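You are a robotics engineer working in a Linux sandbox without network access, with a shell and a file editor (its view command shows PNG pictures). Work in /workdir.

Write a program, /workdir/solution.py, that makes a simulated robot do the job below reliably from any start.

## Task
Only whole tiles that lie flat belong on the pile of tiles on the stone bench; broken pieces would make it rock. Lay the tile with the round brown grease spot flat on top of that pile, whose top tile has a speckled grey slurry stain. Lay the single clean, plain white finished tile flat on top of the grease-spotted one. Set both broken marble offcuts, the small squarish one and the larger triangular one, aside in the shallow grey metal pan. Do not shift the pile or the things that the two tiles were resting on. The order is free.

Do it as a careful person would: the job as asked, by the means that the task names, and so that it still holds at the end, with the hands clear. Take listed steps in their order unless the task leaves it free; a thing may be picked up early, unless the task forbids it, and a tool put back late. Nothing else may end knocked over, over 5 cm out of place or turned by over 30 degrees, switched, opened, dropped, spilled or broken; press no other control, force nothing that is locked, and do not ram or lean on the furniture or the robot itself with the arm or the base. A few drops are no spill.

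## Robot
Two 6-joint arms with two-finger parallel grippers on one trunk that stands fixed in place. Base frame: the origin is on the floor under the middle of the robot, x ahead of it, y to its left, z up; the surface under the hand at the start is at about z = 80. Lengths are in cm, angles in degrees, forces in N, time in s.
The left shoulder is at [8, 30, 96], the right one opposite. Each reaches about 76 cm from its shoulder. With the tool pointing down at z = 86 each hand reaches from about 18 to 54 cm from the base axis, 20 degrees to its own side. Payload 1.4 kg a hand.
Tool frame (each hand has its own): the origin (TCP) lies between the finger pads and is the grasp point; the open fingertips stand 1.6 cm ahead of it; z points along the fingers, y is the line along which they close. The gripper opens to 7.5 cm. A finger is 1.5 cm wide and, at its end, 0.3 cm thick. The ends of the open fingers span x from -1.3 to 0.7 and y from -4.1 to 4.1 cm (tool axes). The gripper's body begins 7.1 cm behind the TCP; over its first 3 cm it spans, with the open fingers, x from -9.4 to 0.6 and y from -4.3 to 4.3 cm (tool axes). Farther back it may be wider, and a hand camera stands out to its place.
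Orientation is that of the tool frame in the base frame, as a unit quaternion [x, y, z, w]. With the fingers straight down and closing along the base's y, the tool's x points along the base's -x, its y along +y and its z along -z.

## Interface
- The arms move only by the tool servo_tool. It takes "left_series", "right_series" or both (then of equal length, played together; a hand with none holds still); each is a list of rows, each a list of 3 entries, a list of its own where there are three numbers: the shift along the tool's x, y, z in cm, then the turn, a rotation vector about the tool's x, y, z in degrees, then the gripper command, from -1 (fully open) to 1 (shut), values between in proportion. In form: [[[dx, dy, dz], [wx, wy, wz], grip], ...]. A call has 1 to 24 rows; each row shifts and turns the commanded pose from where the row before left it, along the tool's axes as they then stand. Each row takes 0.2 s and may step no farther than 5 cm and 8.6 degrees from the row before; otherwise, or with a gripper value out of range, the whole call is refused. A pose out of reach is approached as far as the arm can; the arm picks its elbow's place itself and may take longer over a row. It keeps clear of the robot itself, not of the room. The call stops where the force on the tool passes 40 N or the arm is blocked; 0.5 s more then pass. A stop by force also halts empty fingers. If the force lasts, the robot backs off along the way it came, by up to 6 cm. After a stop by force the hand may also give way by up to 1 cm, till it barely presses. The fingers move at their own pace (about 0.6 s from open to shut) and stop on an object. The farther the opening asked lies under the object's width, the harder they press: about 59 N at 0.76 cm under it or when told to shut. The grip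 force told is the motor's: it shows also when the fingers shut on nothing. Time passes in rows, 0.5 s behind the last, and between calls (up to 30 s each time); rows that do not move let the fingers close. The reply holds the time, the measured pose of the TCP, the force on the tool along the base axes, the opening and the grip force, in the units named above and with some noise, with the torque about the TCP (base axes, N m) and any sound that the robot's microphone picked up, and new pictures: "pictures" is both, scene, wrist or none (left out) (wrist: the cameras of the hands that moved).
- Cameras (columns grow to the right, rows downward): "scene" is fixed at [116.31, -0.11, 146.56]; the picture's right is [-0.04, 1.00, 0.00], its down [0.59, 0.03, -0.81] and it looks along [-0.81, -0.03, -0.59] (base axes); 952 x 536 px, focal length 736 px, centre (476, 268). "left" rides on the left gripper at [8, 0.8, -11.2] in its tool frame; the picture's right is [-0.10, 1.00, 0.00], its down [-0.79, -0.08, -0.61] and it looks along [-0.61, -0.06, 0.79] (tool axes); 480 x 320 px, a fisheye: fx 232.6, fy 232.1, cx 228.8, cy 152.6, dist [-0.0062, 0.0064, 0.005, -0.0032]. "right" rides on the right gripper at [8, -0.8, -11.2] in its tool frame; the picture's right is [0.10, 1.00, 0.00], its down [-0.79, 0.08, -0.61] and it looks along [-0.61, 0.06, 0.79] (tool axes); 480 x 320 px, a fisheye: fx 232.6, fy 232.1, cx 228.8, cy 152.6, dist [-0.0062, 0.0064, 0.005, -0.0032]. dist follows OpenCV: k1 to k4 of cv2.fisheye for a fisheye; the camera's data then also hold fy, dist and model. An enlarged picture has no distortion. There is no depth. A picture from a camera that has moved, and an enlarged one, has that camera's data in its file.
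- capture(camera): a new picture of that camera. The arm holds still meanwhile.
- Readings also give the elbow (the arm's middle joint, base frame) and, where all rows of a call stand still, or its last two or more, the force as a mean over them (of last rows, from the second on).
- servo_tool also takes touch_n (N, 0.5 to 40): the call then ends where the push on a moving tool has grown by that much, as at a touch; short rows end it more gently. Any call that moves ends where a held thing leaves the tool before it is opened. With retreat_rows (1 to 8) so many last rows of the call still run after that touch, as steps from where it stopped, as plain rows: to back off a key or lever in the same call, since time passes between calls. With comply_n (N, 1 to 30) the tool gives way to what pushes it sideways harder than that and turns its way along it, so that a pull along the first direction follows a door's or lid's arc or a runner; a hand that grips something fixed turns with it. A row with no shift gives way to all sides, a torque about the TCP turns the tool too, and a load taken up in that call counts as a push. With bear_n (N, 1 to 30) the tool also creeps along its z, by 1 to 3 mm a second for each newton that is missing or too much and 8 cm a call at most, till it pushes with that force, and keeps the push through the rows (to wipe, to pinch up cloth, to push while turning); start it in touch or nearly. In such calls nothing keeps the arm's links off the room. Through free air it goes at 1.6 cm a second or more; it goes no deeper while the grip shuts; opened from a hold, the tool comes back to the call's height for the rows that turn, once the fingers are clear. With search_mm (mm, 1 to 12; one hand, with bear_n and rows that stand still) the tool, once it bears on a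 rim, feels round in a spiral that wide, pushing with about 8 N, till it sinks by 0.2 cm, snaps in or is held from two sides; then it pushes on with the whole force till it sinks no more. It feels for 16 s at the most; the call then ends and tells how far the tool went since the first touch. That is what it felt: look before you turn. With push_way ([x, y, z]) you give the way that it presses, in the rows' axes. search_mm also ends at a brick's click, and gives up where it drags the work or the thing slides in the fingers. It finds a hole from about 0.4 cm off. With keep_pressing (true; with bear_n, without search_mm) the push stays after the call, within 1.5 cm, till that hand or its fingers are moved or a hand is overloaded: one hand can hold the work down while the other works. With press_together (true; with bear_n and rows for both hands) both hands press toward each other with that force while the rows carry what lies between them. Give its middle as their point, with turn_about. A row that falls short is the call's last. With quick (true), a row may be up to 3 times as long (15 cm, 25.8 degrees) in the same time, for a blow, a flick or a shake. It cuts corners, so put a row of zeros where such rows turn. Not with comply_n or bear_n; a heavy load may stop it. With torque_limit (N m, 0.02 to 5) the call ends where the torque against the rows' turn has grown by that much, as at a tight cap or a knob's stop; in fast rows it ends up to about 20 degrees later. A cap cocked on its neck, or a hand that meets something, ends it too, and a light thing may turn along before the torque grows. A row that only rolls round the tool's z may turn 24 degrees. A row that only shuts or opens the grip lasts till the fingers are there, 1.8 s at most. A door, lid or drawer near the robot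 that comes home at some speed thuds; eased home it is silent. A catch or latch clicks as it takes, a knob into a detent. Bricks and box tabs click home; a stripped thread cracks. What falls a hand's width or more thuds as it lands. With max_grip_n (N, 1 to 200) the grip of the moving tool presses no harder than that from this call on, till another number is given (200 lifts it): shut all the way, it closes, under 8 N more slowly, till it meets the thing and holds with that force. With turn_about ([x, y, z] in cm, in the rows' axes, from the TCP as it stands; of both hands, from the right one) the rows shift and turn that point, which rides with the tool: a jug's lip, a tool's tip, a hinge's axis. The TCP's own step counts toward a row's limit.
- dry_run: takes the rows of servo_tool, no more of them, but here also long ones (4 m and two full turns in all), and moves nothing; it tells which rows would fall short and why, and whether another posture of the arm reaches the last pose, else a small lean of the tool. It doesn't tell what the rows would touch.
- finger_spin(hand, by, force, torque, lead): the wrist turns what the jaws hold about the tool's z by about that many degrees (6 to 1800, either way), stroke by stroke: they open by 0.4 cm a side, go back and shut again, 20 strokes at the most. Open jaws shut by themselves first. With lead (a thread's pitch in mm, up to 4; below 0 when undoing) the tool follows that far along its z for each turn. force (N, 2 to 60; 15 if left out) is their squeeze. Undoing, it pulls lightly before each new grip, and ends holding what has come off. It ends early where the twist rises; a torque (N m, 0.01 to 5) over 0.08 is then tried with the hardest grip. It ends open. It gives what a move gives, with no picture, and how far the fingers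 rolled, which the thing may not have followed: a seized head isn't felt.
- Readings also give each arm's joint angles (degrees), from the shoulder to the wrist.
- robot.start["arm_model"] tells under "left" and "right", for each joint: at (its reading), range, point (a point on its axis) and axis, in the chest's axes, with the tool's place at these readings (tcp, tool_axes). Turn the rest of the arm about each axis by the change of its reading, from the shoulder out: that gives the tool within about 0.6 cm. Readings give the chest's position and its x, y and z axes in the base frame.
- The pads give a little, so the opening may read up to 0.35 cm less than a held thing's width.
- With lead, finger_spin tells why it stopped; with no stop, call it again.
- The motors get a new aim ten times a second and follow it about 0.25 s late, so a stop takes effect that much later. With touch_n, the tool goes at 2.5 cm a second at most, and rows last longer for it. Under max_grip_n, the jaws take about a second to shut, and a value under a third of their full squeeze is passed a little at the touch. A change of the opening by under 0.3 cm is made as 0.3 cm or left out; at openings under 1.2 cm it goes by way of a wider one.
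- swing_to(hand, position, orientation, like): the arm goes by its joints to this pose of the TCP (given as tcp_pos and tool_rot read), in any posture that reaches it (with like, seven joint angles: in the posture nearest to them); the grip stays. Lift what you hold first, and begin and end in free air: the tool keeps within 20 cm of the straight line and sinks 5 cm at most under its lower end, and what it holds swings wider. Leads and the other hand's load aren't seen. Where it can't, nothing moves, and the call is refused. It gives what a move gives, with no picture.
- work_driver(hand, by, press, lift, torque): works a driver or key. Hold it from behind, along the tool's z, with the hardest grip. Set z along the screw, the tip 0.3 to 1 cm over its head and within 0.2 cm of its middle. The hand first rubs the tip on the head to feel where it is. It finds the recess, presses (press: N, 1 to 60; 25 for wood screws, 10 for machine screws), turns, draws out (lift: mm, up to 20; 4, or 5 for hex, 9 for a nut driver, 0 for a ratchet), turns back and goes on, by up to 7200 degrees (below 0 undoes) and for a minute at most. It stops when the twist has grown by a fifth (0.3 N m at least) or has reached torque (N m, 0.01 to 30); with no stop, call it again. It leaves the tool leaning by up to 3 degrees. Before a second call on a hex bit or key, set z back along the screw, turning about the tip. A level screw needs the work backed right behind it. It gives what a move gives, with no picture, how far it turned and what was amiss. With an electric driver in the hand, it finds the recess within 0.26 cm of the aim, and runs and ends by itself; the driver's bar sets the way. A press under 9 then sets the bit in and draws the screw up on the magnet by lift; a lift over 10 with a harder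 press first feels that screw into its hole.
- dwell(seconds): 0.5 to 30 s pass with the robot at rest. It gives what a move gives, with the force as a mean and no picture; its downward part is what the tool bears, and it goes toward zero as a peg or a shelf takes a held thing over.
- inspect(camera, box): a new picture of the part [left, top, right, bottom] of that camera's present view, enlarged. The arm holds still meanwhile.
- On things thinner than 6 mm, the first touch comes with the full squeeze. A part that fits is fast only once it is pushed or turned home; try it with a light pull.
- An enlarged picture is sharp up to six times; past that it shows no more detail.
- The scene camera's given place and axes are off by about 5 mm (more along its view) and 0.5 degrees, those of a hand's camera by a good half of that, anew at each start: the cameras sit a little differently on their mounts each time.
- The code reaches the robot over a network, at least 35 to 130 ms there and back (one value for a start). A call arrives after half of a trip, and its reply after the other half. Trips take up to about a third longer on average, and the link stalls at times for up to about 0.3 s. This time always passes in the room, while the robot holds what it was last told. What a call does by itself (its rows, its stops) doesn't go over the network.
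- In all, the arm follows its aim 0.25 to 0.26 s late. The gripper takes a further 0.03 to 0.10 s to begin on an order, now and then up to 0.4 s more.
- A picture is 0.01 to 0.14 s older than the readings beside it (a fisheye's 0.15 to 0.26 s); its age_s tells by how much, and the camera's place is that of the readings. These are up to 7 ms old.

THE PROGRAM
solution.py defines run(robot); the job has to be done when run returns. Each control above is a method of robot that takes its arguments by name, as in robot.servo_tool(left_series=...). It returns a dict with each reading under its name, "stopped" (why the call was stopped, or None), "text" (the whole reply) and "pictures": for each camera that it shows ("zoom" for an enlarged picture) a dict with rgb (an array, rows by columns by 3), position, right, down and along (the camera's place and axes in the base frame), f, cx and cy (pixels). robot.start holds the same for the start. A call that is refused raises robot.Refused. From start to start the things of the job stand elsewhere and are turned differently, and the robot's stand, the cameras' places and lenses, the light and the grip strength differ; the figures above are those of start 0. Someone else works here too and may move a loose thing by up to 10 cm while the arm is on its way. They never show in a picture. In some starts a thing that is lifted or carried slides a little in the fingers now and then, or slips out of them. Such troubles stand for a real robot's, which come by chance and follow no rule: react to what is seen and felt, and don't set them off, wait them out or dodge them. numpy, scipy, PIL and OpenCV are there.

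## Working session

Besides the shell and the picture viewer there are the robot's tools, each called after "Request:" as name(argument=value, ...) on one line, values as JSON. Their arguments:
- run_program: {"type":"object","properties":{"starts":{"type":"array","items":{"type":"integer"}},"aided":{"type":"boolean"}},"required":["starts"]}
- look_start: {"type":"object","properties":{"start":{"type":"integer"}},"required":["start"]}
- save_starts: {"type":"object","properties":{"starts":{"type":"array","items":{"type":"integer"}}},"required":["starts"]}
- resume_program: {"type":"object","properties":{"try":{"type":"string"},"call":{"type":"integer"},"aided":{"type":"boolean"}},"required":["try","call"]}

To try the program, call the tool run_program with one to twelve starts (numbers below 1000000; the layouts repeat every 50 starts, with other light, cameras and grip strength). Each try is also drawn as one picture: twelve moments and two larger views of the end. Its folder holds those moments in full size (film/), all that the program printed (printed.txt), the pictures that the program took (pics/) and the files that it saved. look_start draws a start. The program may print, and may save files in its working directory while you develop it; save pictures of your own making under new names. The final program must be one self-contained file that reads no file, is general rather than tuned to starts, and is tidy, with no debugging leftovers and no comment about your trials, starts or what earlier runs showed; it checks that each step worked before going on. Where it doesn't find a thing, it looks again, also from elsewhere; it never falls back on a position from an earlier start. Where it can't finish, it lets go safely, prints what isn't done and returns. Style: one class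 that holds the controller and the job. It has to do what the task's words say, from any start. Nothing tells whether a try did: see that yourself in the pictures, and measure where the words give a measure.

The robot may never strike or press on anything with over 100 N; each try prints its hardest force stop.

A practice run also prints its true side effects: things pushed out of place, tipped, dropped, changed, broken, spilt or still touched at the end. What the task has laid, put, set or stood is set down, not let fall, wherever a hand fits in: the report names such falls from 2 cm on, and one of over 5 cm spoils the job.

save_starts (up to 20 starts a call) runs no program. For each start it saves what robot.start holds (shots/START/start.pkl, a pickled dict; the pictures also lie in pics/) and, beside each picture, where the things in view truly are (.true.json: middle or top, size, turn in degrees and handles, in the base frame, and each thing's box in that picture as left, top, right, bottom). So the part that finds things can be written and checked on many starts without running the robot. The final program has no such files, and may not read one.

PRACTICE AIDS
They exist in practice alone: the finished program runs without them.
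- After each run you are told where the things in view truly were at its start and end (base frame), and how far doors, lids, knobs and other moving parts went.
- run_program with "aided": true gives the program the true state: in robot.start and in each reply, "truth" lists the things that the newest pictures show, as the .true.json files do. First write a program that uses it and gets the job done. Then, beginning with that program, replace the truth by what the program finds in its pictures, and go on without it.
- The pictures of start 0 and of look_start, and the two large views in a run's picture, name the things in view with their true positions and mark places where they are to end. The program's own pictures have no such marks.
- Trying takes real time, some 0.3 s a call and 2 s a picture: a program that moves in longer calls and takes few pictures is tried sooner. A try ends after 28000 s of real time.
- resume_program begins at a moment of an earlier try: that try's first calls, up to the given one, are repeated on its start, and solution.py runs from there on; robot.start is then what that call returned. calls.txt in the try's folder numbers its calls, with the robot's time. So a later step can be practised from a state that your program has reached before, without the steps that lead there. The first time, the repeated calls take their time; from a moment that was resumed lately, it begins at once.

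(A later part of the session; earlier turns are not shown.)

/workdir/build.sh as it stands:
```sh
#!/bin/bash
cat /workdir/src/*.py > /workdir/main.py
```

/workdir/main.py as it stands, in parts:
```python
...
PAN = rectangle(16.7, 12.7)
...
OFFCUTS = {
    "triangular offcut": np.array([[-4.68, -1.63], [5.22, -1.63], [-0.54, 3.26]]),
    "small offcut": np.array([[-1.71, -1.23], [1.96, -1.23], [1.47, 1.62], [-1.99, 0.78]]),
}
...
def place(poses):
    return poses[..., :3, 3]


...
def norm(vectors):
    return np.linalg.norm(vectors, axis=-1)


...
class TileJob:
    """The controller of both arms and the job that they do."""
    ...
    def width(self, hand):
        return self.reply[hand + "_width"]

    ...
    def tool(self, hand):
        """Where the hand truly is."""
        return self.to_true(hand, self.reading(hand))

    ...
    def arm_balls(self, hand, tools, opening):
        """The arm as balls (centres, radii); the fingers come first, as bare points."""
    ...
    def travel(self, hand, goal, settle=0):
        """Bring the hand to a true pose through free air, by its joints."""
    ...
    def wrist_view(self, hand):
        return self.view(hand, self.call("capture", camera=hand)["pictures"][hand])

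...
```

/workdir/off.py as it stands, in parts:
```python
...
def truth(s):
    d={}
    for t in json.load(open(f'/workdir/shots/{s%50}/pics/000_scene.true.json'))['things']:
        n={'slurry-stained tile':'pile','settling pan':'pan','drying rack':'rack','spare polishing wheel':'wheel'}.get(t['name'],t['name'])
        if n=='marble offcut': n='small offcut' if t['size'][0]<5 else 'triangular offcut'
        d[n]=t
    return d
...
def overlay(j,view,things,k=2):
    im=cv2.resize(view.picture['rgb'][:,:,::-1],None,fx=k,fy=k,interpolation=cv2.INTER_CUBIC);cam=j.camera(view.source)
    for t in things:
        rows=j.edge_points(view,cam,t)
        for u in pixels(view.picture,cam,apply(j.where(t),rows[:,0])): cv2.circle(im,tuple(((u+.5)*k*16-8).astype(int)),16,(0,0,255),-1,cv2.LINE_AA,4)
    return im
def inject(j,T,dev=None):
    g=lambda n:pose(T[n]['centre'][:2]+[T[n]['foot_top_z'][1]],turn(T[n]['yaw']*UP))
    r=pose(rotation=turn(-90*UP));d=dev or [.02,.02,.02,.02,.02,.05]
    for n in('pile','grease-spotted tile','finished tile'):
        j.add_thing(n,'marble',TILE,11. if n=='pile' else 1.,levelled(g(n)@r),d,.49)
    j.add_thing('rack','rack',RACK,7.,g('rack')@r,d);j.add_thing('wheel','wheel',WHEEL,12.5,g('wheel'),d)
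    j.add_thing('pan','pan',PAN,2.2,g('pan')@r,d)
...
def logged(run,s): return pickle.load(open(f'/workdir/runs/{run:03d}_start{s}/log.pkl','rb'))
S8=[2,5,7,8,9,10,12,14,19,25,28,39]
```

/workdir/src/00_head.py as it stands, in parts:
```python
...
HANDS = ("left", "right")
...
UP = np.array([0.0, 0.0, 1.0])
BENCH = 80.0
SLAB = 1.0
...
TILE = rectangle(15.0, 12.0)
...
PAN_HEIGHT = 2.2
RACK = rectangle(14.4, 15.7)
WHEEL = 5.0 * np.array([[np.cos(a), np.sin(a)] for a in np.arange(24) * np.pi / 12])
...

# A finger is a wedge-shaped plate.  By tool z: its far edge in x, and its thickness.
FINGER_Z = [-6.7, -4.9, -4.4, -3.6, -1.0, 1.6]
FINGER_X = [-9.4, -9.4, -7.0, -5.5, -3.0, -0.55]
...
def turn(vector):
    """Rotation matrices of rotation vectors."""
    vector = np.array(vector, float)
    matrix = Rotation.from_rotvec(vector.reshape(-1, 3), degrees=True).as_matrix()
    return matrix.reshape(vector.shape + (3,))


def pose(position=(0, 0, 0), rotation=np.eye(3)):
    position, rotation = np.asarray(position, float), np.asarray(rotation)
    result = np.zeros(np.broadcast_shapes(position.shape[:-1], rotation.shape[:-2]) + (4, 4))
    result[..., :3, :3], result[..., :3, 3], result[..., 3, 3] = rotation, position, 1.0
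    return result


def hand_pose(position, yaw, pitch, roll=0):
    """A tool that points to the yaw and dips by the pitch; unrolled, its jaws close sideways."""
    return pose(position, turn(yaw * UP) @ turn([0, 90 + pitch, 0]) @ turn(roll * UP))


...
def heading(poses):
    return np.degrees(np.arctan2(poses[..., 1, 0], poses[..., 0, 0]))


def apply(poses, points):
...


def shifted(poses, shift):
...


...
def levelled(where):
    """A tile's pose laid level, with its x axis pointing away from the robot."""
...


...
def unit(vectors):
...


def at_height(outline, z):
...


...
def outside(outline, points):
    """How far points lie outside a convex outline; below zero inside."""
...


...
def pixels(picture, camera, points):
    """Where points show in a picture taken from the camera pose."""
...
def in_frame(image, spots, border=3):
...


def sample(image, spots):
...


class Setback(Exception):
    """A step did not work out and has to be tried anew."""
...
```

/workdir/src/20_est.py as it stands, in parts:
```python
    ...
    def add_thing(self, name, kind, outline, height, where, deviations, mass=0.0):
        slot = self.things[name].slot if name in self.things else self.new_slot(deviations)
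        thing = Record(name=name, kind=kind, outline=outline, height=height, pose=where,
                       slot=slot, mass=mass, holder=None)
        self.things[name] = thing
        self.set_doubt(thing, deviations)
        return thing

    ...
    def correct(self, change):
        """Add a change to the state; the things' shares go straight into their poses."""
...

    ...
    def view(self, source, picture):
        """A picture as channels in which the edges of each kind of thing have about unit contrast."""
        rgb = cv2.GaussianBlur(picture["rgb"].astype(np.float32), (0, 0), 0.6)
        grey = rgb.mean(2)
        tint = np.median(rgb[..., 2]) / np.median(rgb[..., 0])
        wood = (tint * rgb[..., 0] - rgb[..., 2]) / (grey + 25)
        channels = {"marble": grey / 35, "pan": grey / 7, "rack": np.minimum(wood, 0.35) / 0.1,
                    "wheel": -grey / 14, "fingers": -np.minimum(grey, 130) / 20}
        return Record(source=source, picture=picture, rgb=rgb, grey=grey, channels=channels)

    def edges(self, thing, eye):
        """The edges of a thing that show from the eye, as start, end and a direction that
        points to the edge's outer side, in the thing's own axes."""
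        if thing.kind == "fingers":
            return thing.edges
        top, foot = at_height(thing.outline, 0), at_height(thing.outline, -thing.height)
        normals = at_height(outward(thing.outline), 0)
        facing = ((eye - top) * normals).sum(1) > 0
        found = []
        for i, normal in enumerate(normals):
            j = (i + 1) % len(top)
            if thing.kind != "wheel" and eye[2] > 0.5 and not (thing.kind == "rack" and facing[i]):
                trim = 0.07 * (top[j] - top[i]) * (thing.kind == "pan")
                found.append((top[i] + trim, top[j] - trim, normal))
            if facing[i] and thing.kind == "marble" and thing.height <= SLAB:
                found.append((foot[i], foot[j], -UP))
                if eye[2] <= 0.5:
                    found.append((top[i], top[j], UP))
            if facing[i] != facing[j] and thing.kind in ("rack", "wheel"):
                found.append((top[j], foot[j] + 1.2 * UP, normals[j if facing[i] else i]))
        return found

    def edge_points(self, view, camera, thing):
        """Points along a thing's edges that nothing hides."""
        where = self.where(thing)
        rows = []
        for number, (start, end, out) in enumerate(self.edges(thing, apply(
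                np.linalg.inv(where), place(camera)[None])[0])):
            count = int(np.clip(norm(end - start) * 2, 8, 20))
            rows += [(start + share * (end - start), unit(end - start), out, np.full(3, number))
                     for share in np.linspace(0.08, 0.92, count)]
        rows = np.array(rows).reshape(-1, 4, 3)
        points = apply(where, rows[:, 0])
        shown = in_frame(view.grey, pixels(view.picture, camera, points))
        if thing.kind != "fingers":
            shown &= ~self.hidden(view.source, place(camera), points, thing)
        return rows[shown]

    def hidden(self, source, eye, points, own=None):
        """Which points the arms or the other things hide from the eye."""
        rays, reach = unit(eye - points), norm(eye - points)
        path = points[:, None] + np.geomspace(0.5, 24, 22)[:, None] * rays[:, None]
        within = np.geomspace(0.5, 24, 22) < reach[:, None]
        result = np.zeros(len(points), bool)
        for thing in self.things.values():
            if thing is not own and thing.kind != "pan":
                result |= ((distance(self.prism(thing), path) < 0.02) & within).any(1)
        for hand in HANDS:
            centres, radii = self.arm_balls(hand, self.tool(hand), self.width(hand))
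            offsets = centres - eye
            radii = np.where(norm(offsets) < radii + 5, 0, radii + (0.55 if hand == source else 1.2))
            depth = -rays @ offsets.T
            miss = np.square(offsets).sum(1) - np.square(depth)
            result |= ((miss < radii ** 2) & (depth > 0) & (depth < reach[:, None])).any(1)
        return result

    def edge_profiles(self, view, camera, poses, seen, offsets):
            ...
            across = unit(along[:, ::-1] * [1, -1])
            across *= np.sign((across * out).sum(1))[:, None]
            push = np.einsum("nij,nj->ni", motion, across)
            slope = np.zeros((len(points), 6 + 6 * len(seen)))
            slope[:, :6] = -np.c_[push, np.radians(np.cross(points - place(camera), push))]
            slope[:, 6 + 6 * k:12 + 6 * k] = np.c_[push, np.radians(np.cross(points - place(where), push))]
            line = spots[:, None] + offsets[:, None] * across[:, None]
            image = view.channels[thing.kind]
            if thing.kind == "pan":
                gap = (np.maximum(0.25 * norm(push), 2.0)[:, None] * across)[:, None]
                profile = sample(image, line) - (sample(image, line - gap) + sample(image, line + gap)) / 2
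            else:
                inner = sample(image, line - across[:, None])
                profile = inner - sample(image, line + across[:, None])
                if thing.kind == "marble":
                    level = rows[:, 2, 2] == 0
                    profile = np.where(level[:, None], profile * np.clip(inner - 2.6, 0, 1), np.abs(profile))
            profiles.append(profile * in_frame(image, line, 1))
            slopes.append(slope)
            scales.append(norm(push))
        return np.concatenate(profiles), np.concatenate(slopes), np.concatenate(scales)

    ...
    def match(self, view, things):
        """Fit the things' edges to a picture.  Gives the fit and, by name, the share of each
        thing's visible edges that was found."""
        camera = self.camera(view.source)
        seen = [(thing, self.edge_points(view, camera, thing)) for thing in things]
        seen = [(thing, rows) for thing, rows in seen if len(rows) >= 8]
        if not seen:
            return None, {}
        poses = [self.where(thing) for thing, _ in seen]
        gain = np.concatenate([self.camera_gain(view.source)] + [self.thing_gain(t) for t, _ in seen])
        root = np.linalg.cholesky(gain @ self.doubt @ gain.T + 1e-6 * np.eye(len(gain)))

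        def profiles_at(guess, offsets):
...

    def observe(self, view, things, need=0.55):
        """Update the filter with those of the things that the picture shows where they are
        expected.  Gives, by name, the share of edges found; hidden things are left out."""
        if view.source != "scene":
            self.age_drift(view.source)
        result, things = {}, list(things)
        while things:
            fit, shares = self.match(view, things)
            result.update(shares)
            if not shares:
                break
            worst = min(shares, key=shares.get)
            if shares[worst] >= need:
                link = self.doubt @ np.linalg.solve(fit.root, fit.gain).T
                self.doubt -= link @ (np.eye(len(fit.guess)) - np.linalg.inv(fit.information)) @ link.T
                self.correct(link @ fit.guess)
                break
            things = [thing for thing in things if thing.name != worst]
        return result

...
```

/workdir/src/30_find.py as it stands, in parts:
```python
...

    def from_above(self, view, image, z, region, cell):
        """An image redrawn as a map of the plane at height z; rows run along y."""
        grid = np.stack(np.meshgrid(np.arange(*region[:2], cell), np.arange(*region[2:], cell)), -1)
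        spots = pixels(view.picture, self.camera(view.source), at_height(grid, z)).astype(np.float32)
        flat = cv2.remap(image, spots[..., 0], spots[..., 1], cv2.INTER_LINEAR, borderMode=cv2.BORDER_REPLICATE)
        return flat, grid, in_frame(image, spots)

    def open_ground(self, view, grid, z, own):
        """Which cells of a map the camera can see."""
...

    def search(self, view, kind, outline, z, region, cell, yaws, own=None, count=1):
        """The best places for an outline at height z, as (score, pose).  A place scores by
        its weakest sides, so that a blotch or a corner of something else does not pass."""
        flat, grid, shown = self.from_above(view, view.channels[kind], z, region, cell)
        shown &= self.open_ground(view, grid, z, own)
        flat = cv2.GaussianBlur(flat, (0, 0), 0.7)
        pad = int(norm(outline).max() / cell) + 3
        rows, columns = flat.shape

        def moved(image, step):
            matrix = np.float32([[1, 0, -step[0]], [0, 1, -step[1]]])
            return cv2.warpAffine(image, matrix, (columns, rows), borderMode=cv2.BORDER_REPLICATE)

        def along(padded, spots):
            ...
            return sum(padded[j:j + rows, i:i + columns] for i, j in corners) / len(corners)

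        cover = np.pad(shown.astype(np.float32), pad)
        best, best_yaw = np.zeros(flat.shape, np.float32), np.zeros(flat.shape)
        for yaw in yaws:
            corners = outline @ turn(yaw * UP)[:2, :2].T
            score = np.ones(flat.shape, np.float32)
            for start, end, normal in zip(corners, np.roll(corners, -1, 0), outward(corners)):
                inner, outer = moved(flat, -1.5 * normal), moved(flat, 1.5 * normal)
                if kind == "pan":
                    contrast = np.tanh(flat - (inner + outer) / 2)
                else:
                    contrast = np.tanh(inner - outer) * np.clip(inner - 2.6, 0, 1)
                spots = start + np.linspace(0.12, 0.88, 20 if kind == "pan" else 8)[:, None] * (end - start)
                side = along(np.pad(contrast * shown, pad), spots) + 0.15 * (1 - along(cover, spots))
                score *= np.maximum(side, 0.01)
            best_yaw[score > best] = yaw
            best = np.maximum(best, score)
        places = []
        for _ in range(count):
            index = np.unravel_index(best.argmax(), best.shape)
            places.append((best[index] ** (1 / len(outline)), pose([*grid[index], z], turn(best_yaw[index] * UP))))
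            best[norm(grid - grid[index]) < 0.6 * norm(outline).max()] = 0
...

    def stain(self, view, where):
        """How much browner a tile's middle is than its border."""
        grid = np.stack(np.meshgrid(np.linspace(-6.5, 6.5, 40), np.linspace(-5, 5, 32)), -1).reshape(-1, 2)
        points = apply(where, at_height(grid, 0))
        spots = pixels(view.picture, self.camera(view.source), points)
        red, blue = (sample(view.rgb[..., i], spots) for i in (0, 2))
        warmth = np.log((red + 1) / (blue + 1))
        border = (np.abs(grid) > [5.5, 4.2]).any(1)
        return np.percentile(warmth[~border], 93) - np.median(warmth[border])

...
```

```bash
cd /workdir; python - <<'EOF'
p='src/30_find.py';s=open(p).read()
s=s.replace('''                inner, outer = moved(flat, -1.5 * normal), moved(flat, 1.5 * normal)
                if kind == "pan":
                    contrast = np.tanh(flat - (inner + outer) / 2)
                else:
''','''                if kind == "pan":
                    inner, outer = moved(flat, -1.2 / cell * normal), moved(flat, 1.2 / cell * normal)
                    contrast = np.tanh((inner + outer) / 2 - np.abs(inner - outer) / 4 - flat)
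                else:
                    inner, outer = moved(flat, -1.5 * normal), moved(flat, 1.5 * normal)
''')
s=s.replace("20 if kind == \"pan\" else 8","14 if kind == \"pan\" else 8")
open(p,'w').write(s)
p='src/20_est.py';s=open(p).read()
s=s.replace('"pan": grey / 7,','"pan": np.log(grey + 10) / 0.12,')
open(p,'w').write(s)
EOF
./build.sh; cat > t17.py <<'EOF'
from off import *
N=('finished tile','pile','grease-spotted tile')
for s in S8:
    st,log=logged(8,s);j=TileJob(Record(start=st));T=truth(s);inject(j,T);del j.things['pan'];out={k:[] for k in('pan',*OFFCUTS)};t0=time.time()
    for c,a,r in log:
        if c=='inspect': continue
        j.reply={**j.reply,**r};v=j.view(a['camera'],r['pictures'][a['camera']])
        j.observe(v,j.things.values())
        for n in out:
            f=j.search(v,'pan',PAN,81.3,(20,68,-45,45),.3,range(0,180,4),count=3) if n=='pan' else j.search(v,'marble',OFFCUTS[n],81,(22,68,-52,45),.2,range(0,360,8),count=3)
            e=[norm(place(w)[:2]-T[n]['centre'][:2]) for sc,w in f];good=[(sc,x) for (sc,w),x in zip(f,e) if x<2.5];bad=[sc for (sc,w),x in zip(f,e) if x>=2.5]
            out[n].append('%2d/%2d%s'%(good[0][0]*100 if good else 0,max(bad)*100,'(%.1f)'%good[0][1] if good and n=='pan' else ''))
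    print(s,'%.0fs'%(time.time()-t0))
    for n in out: print('  ',n[:5],' '.join(out[n]))
EOF
timeout 560 python -W ignore t17.py
```

```text
2 10s
   pan  0/44 93/41(0.5) 82/36(0.5) 42/37(0.8) 91/54(0.5) 83/33(0.4) 35/39(0.1)
   trian 97/52  0/43 90/33  0/44 98/36 67/39  0/37
   small 72/49 94/49 93/64  0/63 92/53 95/42 95/39
5 10s
   pan 64/35(0.9) 95/34(0.4) 82/28(0.6) 44/36(0.4) 94/34(0.1) 91/31(0.4) 37/38(0.2)
   trian 98/52  0/49 70/29 90/45 98/34 48/45  0/48
   small 88/50 97/45 94/46  0/57 94/52 96/42 97/44
7 10s
   pan 57/37(0.5) 56/34(0.7) 81/29(0.5) 48/37(0.9) 83/33(0.5)  0/35  0/38
   trian 93/56  0/41 83/35  0/41 98/33 38/38  0/37
   small 97/50 92/69 90/67 95/64 97/56 94/46 96/38
8 10s
   pan 76/46(0.6) 48/30(1.1) 92/31(0.5) 41/33(0.5) 72/39(1.2) 30/37(0.8)  0/36
   trian 99/54  0/41 97/42  0/52 98/59  0/49  0/55
   small 97/81 97/63 97/62  0/51 95/89 96/71  0/87
9 10s
   pan 69/39(0.4) 88/28(0.8) 36/32(0.2) 30/32(0.5) 81/40(0.9) 52/34(0.6)  0/38
   trian 98/60  0/40 90/39 63/39 98/66  0/62  0/56
   small 96/82 94/52  0/54  0/44 67/87 96/90  0/87
10 10s
   pan 99/40(0.4) 96/33(0.3) 88/30(0.2) 35/35(0.2) 83/33(0.2) 89/32(0.3)  0/36
   trian 57/52 41/48  0/40 42/44 96/40 96/41 37/48
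   small 98/61 98/61 98/62  0/62 92/46 96/49  0/45
12 10s
   pan 96/40(0.3) 90/30(0.6) 89/31(0.6) 36/34(0.4) 92/40(0.9) 53/34(0.5)  0/35
   trian 98/65  0/38 97/43  0/38 99/56  0/51  0/55
   small 97/84 96/50 96/63  0/47 95/88 97/79  0/89
14 10s
   pan 90/37(0.4) 94/34(0.4) 82/28(0.7) 76/36(0.4) 93/38(0.7) 70/39(0.8) 35/35(0.6)
   trian  0/43  0/40 91/46  0/48 97/32  0/41  0/37
   small 95/33  0/56 48/68 94/62 89/49  0/35 93/40
19 11s
   pan 65/40(0.4) 86/34(0.4)  0/28  0/36 59/32(0.3) 63/33(0.3) 43/36(0.6)
   trian 98/52  0/52 93/31 86/42 98/42 64/45  0/47
   small 98/52 98/55  0/49  0/58 86/52 93/40 93/40
25 10s
   pan 99/43(0.5) 92/39(0.4) 77/32(0.4) 93/34(0.4) 92/30(0.4) 81/35(0.7) 37/36(0.4)
   trian 86/52 47/44  0/37 30/41 76/30 94/30 41/43
   small 98/65 93/50  0/66 95/78 93/45 94/51 95/38
28 10s
   pan 49/34(0.4) 93/32(0.7) 83/33(0.5) 49/37(0.9) 87/32(0.8) 78/36(0.7) 35/36(0.4)
   trian 92/41  0/45 87/34  0/46 97/56  0/43  0/45
   small  0/50 94/54 95/62  0/60 96/63 94/38 95/34
39 10s
   pan 77/35(0.5) 79/30(0.7) 68/30(0.4) 47/37(0.7) 96/32(0.6) 80/34(0.4) 27/34(0.1)
   trian 93/52  0/55 83/38  0/44 95/46 61/37  0/36
   small 95/62 96/59 95/71  0/62 89/51 92/37 82/37
```

```bash
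cd /workdir; python - <<'EOF'
p='src/20_est.py';s=open(p).read()
s=s.replace('''        thing = Record(name=name, kind=kind, outline=outline, height=height, pose=where,
                       slot=slot, mass=mass, holder=None)''','''        thing = Record(name=name, kind=kind, outline=outline, height=height, pose=where,
                       slot=slot, mass=mass, holder=None, votes=0)''')
s=s.replace('''        return Record(source=source, picture=picture, rgb=rgb, grey=grey, channels=channels)''','''        arms = {hand: self.arm_balls(hand, self.tool(hand), self.width(hand)) for hand in HANDS}
        return Record(source=source, picture=picture, rgb=rgb, grey=grey, channels=channels,
                      camera=self.camera(source), arms=arms)''')
s=s.replace('''                trim = 0.07 * (top[j] - top[i]) * (thing.kind == "pan")
                found.append((top[i] + trim, top[j] - trim, normal))''','''                found.append((top[i], top[j], normal))''')
s=s.replace('''    def edge_points(self, view, camera, thing):
        """Points along a thing's edges that nothing hides."""
        where = self.where(thing)
        rows = []
        for number, (start, end, out) in enumerate(self.edges(thing, apply(
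                np.linalg.inv(where), place(camera)[None])[0])):
            count = int(np.clip(norm(end - start) * 2, 8, 20))
            rows += [(start + share * (end - start), unit(end - start), out, np.full(3, number))
                     for share in np.linspace(0.08, 0.92, count)]
        rows = np.array(rows).reshape(-1, 4, 3)
        points = apply(where, rows[:, 0])
        shown = in_frame(view.grey, pixels(view.picture, camera, points))
        if thing.kind != "fingers":
            shown &= ~self.hidden(view.source, place(camera), points, thing)
        return rows[shown]

    def hidden(self, source, eye, points, own=None):
        """Which points the arms or the other things hide from the eye."""
        rays,''','''    def edge_points(self, view, thing):
        """Points along a thing's edges that nothing hides, each with its edge's directions."""
        where = self.where(thing)
        rows = []
        for start, end, out in self.edges(thing, place(np.linalg.inv(where) @ view.camera)):
            count = int(np.clip(norm(end - start) * 2, 8, 20))
            rows += [(start + share * (end - start), unit(end - start), out)
                     for share in np.linspace(0.08, 0.92, count)]
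        rows = np.array(rows).reshape(-1, 3, 3)
        return rows if thing.kind == "fingers" else rows[self.visible(view, apply(where, rows[:, 0]), thing)]

    def visible(self, view, points, own=None):
        """Which points lie in the picture with no arm and no other thing in front of them."""
        eye = place(view.camera)
        rays,''')
s=s.replace('''        result = np.zeros(len(points), bool)
''','''        result = ~in_frame(view.grey, pixels(view.picture, view.camera, points))
''')
s=s.replace('''        for hand in HANDS:
            centres, radii = self.arm_balls(hand, self.tool(hand), self.width(hand))
            offsets = centres - eye
            radii = np.where(norm(offsets) < radii + 5, 0, radii + (0.55 if hand == source else 1.2))''','''        for hand, (centres, radii) in view.arms.items():
            offsets = centres - eye
            radii = np.where(norm(offsets) < radii + 5, 0, radii + (0.55 if hand == view.source else 1.2))''')
s=s.replace('''(depth < reach[:, None])).any(1)
        return result''','''(depth < reach[:, None])).any(1)
        return ~result''')
s=s.replace('''            if thing.kind == "pan":
                gap = (np.maximum(0.25 * norm(push), 2.0)[:, None] * across)[:, None]
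                profile = sample(image, line) - (sample(image, line - gap) + sample(image, line + gap)) / 2
            else:
                inner = sample(image, line - across[:, None])
                profile = inner - sample(image, line + across[:, None])
                if thing.kind == "marble":
                    level = rows[:, 2, 2] == 0
                    profile = np.where(level[:, None], profile * np.clip(inner - 2.6, 0, 1), np.abs(profile))
''','''            inner = sample(image, line - across[:, None])
            profile = inner - sample(image, line + across[:, None])
            if thing.kind == "marble":
                level = rows[:, 2, 2] == 0
                profile = np.where(level[:, None], profile * np.clip(inner - 2.6, 0, 1), np.abs(profile))
''')
s=s.replace('''        camera = self.camera(view.source)
        seen = [(thing, self.edge_points(view, camera, thing)) for thing in things]''','''        camera = view.camera
        seen = [(thing, self.edge_points(view, thing)) for thing in things]''')
s=s.replace('''        result, things = {}, list(things)
        while things:
''','''        self.refresh(view)
        result, things = {}, [thing for thing in things if thing.kind != "pan"]
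        while things:
''')
s=s.replace('''                self.correct(link @ fit.guess)
''','''                self.correct(link @ fit.guess)
                self.refresh(view)
''')
s=s.replace('''        arms = {hand: self.arm_balls(hand, self.tool(hand), self.width(hand)) for hand in HANDS}
        return Record(source=source, picture=picture, rgb=rgb, grey=grey, channels=channels,
                      camera=self.camera(source), arms=arms)
''','''        return self.refresh(Record(source=source, picture=picture, rgb=rgb, grey=grey, channels=channels))

    def refresh(self, view):
        """Note in a view where its camera and the arms now are."""
        view.camera = self.camera(view.source)
        view.arms = {hand: self.arm_balls(hand, self.tool(hand), self.width(hand)) for hand in HANDS}
        return view
''')
open(p,'w').write(s)

p='src/30_find.py';s=open(p).read()
a=s.index('    def from_above');b=s.index('    def search')
s=s[:a]+'''    def from_above(self, view, kind, z, region, cell, own=None):
        """A channel redrawn as a map of the plane at height z, with rows along y: the map,
        the cells' places, and which cells the camera sees."""
        grid = np.stack(np.meshgrid(np.arange(*region[:2], cell), np.arange(*region[2:], cell)), -1)
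        spots = pixels(view.picture, view.camera, at_height(grid, z)).astype(np.float32)
        flat = cv2.remap(view.channels[kind], spots[..., 0], spots[..., 1], cv2.INTER_LINEAR,
                         borderMode=cv2.BORDER_REPLICATE)
        coarse = at_height(grid[::3, ::3], z)
        shown = self.visible(view, coarse.reshape(-1, 3), own).reshape(coarse.shape[:2])
        return flat, grid, shown.repeat(3, 0).repeat(3, 1)[:len(grid), :grid.shape[1]]

'''+s[b:]
s=s.replace('''        flat, grid, shown = self.from_above(view, view.channels[kind], z, region, cell)
        shown &= self.open_ground(view, grid, z, own)
''','''        flat, grid, shown = self.from_above(view, kind, z, region, cell, own)
''')
a=s.index('    def stain')
s=s[:a]+'''    def add_faces(self, view):
        """Add tile faces that are not yet known, each at the height where it has a tile's size."""
        places = [found for z in np.arange(BENCH + 4, BENCH + 19, 2.0) for found in self.search(
            view, "marble", TILE, z, (32, 84, -48, 56), 0.4, range(0, 180, 6), count=4)]
        eye, added = place(view.camera), []
        for score, where in sorted(places, key=lambda found: -found[0]):
            ray = unit(place(where) - eye)
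            if score > 0.3 and len(self.things) < 3 and all(
                    norm(np.cross(ray, place(other.pose) - eye)) > 8 for other in self.things.values()):
                face = self.add_thing(f"face {len(self.state)}", "marble", TILE, SLAB, where,
                                      [1.1, 1.1, 1.1, 0.05, 0.05, 3], TILE_MASS)
                self.doubt[np.ix_(face.slot[:3], face.slot[:3])] += np.outer(2.5 * ray, 2.5 * ray)
                added.append(face)
        return added

    def confirm_faces(self, view, faces):
        """Count the pictures that bear a face out, and forget a face that most do not."""
        for name, share in self.observe(view, faces).items():
            self.things[name].votes += 1 if share >= FOUND else -1
            if self.things[name].votes < 0:
                del self.things[name]

    def stain(self, views, face):
        """How much darker in blue a face's middle is than its border, by the sharpest views."""
        grid = np.array(list(product(np.linspace(-6.3, 6.3, 43), np.linspace(-4.8, 4.8, 33))))
        points, total, weights = apply(face.pose, at_height(grid, 0)), 0.0, 1e-9
        for view in views:
            shown = self.visible(view, points, face)
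            middle, border = shown[norm(grid) < 3], shown[norm(grid) > 5]
            if middle.mean() > 0.8 and border.mean() > 0.3:
                spots = pixels(view.picture, view.camera, points)
                blue = sample(view.rgb[..., 2], spots)
                weight = np.linalg.eigvalsh(np.cov(spots.T))[0]
                total += weight * (1 - np.percentile(blue[norm(grid) < 3][middle], 10)
                                   / np.median(blue[norm(grid) > 5][border]))
                weights += weight
        return total / weights

    def rack_under(self, views, face):
        """How well a wooden rack under the face explains the views, and where it stands."""
        (x, y, top), cell = place(face.pose) - SLAB * UP, 0.4
        wood = other = 0
        for view, z in product(views, (top - 0.8, BENCH + 0.8)):
            flat, grid, shown = self.from_above(view, "rack", z, (x - 20, x + 20, y - 20, y + 20), cell)
            wood, other = wood + (shown & (flat > 1)), other + (shown & (flat <= 1))
        evidence = np.clip((wood - 2.0 * other) / (wood + other + 1), -1, 1).astype(np.float32)
        found = []
        for yaw in heading(levelled(face.pose)) + np.array([0, -6, 6, -12, 12]):
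            kernel = outside(RACK, (grid - [x, y])[22:-21, 22:-21] @ turn(yaw * UP)[:2, :2]) < 0
            score = cv2.filter2D(evidence, -1, (kernel / kernel.sum()).astype(np.float32))
            score[norm(grid - [x, y]) > 9] = -1
            index = np.unravel_index(score.argmax(), score.shape)
            found.append((score[index], pose([*grid[index], top], turn(yaw * UP))))
        return max(found, key=lambda fit: fit[0])

    def name_tiles(self, views):
        """Tell the three faces apart by their stains and by what they lie on, and add the supports."""
        faces = list(self.things.values())
        stains = {face.name: self.stain(views, face) for face in faces}
        racks = {face.name: self.rack_under(views, face) for face in faces}
        clean, *stained = sorted(faces, key=lambda face: stains[face.name])
        pile, spotted = sorted(stained, key=lambda face: stains[face.name] + max(racks[face.name][0], 0) / 2)
        self.things = {}
        for face, name in ((spotted, TILES[0]), (clean, TILES[1])):
            (score, rack), top = racks[face.name], place(face.pose)[2] - SLAB
            if score > 0.1:
                self.add_thing(name + " support", "rack", RACK, top - BENCH, rack, [0.6, 0.6, 0.1, 0.05, 0.05, 3])
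            else:
                self.add_thing(name + " support", "wheel", WHEEL, top - BENCH, shifted(face.pose, -SLAB * UP),
                               [0.9, 0.9, 0.05, 0.05, 0.05, 0.05])
            face.name, self.things[name] = name, face
        pile.name, pile.height, self.things["pile"] = "pile", place(pile.pose)[2] - BENCH, pile

    def find_loose(self, name, views):
        """Search the views for the pan or an offcut.  True if it was found."""
        own = self.things.get(name)
        if name == "pan":
            shape, z, need = ("pan", PAN, PAN_HEIGHT), BENCH + 1.3, 0.6
        else:
            shape, z, need = ("marble", OFFCUTS[name], SLAB), BENCH + SLAB, 0.8
        yaws, cell = (range(0, 180, 4), 0.3) if name == "pan" else (range(0, 360, 6), 0.2)
        score, where = max((self.search(view, *shape[:2], z, WITHIN_REACH, cell, yaws, own)[0] for view in views),
                           key=lambda found: found[0])
        if score > need:
            where[2, 3] = BENCH + shape[2]
            self.add_thing(name, *shape, where, [0.4, 0.4, 0.04, 0.05, 0.05, 5], 0.05)
        return score > need

    def sweep(self, hands=HANDS, higher=0):
        """Views of the bench from several places of each hand."""
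        for hand in hands:
            side = 1 if hand == "left" else -1
            self.rest(HANDS[1 - HANDS.index(hand)])
            for (x, y, z), yaw, pitch in OUTLOOKS:
                self.travel(hand, hand_pose([x, y * side, BENCH + z + higher], yaw * side, pitch - 2.5 * higher))
                yield self.wrist_view(hand)

    def survey(self):
        """Find everything that the job is about."""
        views = [self.view("scene", self.scene)]
        self.add_faces(views[0])
        for hand in HANDS:
            self.reach(hand, shifted(self.tool(hand), [-2, 0, 11]), pace=3)
        for hand in HANDS:
            self.rest(hand)
        for face in list(self.things.values()):
            view = self.zoom_view("scene", apply(face.pose, at_height(1.25 * TILE, 0)))
            if view:
                views.append(view)
                self.confirm_faces(view, [face])
        for higher in (0, 6):
            for view in self.sweep(higher=higher):
                views.append(view)
                self.confirm_faces(view, self.things.values())
                if len(self.things) < 3:
                    self.confirm_faces(view, self.add_faces(view))
            if len(self.things) == 3:
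                break
        else:
            raise Setback("the pile and the two tiles were not all found")
        self.name_tiles(views)
        for name in ("pan", *OFFCUTS):
            self.find_loose(name, views[:1] + views[-6:])
'''
open(p,'w').write(s)

p='src/00_head.py';s=open(p).read()
s=s.replace('''TRUNK =''','''TILES = ("grease-spotted tile", "finished tile")
TILE_MASS = 0.49
TRUNK =''')
s=s.replace('''
# A finger is a wedge''','''
# The part of the bench that is searched for loose things, and the places (with yaw and pitch)
# from which the left hand looks over it; the right hand's are their mirror images.
WITHIN_REACH = (20, 64, -54, 46)
OUTLOOKS = [((44, 20, 28), -10, 62), ((37, 9, 23), -25, 79), ((34, 30, 21), 0, 85)]

# The share of a thing's visible edges that must be found for it to count as seen.
FOUND = 0.55

# A finger is a wedge''')
open(p,'w').write(s)
s=open('src/20_est.py').read().replace("need=0.55","need=FOUND");open('src/20_est.py','w').write(s)
s=open('off.py').read().replace("rows=j.edge_points(view,cam,t)","rows=j.edge_points(view,t)");open('off.py','w').write(s)
EOF
./build.sh; cat > t18.py <<'EOF'
from off import *
class R(TileJob):
    def reach(s,*a,**k): pass
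    def rest(s,*a,**k): pass
    def zoom_view(s,src,pts,margin=20):
        zs=[r for c,a,r in s.log if c=='inspect']
        def f(r):
            p=r['pictures']['zoom'];return norm(pixels(p,s.camera('scene'),pts).mean(0)-[476,268])
        r=min(zs,key=f);s.reply={**s.reply,**r}
        return s.view('scene',r['pictures']['zoom']) if f(r)<400 else None
    def sweep(s,hands=HANDS,higher=0):
        w=[(a,r) for c,a,r in s.log if c=='capture' and a['camera']!='scene']
        for i in(2,1,0,5,4,3):
            a,r=w[i];s.reply={**s.reply,**r};yield s.view(a['camera'],r['pictures'][a['camera']])
    def name_tiles(s,views):
        print('   ',[(f.votes,round(s.stain(views,f),2),round(float(s.rack_under(views,f)[0]),2)) for f in s.things.values()]);super().name_tiles(views)
for s in S8:
    st,log=logged(8,s);j=R(Record(start=st));j.log=log;T=truth(s);t0=time.time()
    T['grease-spotted tile support']=T['rack'];T['finished tile support']=T['wheel']
    try: j.survey()
    except Setback as e: print(s,e);continue
    E={n:place(t.pose)-(T[n]['centre'][:2]+[T[n]['foot_top_z'][1]]) for n,t in j.things.items()};m=E['pile']
    print(s,'%.0fs'%(time.time()-t0),m,' '.join('%s:%s'%(j.things[n].kind[:5] if 'supp' in n else n[:4],(e-m).round(1)) for n,e in E.items() if n!='pile'),'rackyaw %.1f'%heading(j.things['grease-spotted tile support'].pose))
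EOF
timeout 560 python -W ignore t18.py
```

```text
    [(7, np.float64(0.33), 0.51), (5, np.float64(0.01), -1.0), (5, np.float64(0.12), -0.92)]
2 14s [-0.06 -0.52  0.03] rack:[-0.3 -1.3  0.1] grea:[-0.2 -0.1  0.1] wheel:[-0.1 -0.2  0.1] fini:[0.  0.2 0.1] pan:[-0.6 -0.4 -0. ] tria:[-0.9 -0.8 -0. ] smal:[ 0.3  0.1 -0. ] rackyaw -0.3
    [(7, np.float64(0.35), 0.43), (3, np.float64(0.04), -1.0), (3, np.float64(0.21), -0.99)]
5 16s [ 0.16  0.17 -0.01] rack:[-0.3 -1.2 -0.2] grea:[ 0.2  0.  -0.2] wheel:[-0.1 -0.3  0. ] fini:[0.  0.1 0. ] pan:[-0.6  0.5  0. ] tria:[ 0.4 -0.8  0. ] smal:[-0.1  0.4  0. ] rackyaw 0.2
    [(7, np.float64(0.37), 0.53), (3, np.float64(0.04), -1.0), (3, np.float64(0.22), -0.98)]
7 16s [-0.26 -0.25 -0.36] rack:[-1.1 -0.9 -0. ] grea:[-0.2 -0.1 -0. ] wheel:[ 0.  -0.1  0.1] fini:[0.1 0.3 0.1] pan:[-1.1 -0.3  0.4] tria:[-0.1 -0.6  0.4] smal:[-0.4  0.6  0.4] rackyaw -0.6
    [(7, np.float64(0.05), -1.0), (7, np.float64(0.38), 0.41), (7, np.float64(0.24), -0.98)]
8 14s [ 0.42 -0.15 -0.63] rack:[-0.9 -1.4  0.1] grea:[ 0.  -0.2  0.1] wheel:[-0.2 -0.2  0. ] fini:[-0.1  0.2  0. ] pan:[-0.8  0.7  0.6] tria:[-1.1 -0.   0.6] smal:[-0.  -0.5  0.6] rackyaw 0.1
    [(7, np.float64(0.43), 0.4), (7, np.float64(0.04), -1.0), (7, np.float64(0.25), -0.96)]
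9 14s [ 0.04 -0.16 -0.92] rack:[ 0.3 -0.5  0.1] grea:[ 0.  -0.1  0.1] wheel:[-0.2 -0.2  0. ] fini:[-0.1  0.2  0. ] pan:[-1.1 -1.1  0.9] tria:[-0.7  0.5  0.9] smal:[ 0.9 -0.   0.9] rackyaw -5.9
    [(7, np.float64(0.35), 0.46), (7, np.float64(0.22), -0.95), (3, np.float64(0.04), -1.0)]
10 15s [ 0.41  0.11 -0.85] rack:[ 0.2 -1.7  0.1] grea:[-0.1 -0.1  0.1] wheel:[-0.1 -0.3  0. ] fini:[-0.   0.1  0. ] pan:[ 0.3 -1.2  0.9] tria:[-0.7 -1.2  0.9] smal:[-0.7  0.3  0.9] rackyaw -0.2
    [(7, np.float64(0.46), 0.3), (7, np.float64(0.27), -0.97), (7, np.float64(0.06), -1.0)]
12 14s [ 0.42 -0.14 -0.25] rack:[-0.5 -1.2  0.1] grea:[-0.  -0.   0.1] wheel:[-0.1 -0.3 -0. ] fini:[-0.   0.1 -0. ] pan:[-0.   0.7  0.3] tria:[-1.   0.2  0.3] smal:[-0.3  0.2  0.3] rackyaw -0.1
    [(5, np.float64(0.05), -0.99), (7, np.float64(0.26), -0.93), (7, np.float64(0.41), 0.48)]
14 14s [ 0.54 -0.27 -0.4 ] rack:[-1.  -1.3  0. ] grea:[-0.1 -0.1  0. ] wheel:[-0.1 -0.1  0.1] fini:[0.  0.3 0.1] pan:[-0.8  0.6  0.4] tria:[-0.4  0.7  0.4] smal:[-0.1  0.1  0.4] rackyaw -0.2
    [(5, np.float64(0.04), -1.0), (5, np.float64(0.36), 0.37), (3, np.float64(0.2), -0.99)]
19 16s [ 0.06  0.1  -0.12] rack:[-0.8 -1.2 -0.1] grea:[ 0.1  0.  -0.1] wheel:[-0.1  0.  -0.1] fini:[ 0.   0.4 -0.1] pan:[-0.4  0.5  0.1] tria:[ 0.8 -0.1  0.1] smal:[-0.3  0.2  0.1] rackyaw 0.1
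    [(7, np.float64(0.46), 0.28), (5, np.float64(0.28), -0.97), (6, np.float64(0.06), -0.98)]
25 14s [ 0.28  0.17 -0.18] rack:[-1.2 -1.2  0.1] grea:[0.1 0.  0.1] wheel:[-0.2 -0.3  0. ] fini:[-0.1  0.1  0. ] pan:[-0.4  0.6  0.2] tria:[-0.8 -0.5  0.2] smal:[-0.9  0.2  0.2] rackyaw 0.1
    [(7, np.float64(0.33), 0.44), (7, np.float64(0.24), -0.97), (4, np.float64(0.04), -1.0)]
28 14s [ 0.61 -0.87 -0.95] rack:[-1.4  0.5  0.1] grea:[-0.1 -0.3  0.1] wheel:[-0.2 -0.2  0.1] fini:[-0.1  0.2  0.1] pan:[-1.   1.5  0.9] tria:[-1.5 -0.8  0.9] smal:[-0.7 -1.   0.9] rackyaw -0.2
    [(7, np.float64(0.36), 0.46), (5, np.float64(0.03), -1.0), (3, np.float64(0.22), -0.96)]
39 16s [-0.27 -0.03 -1.11] rack:[ 0.3 -1.2 -0. ] grea:[ 0.  0. -0.] wheel:[-0.2  0.   0. ] fini:[-0.1  0.4  0. ] pan:[-1.  -1.   1.1] tria:[-1.6 -0.2  1.1] smal:[-0.8  0.8  1.1] rackyaw -5.9
```

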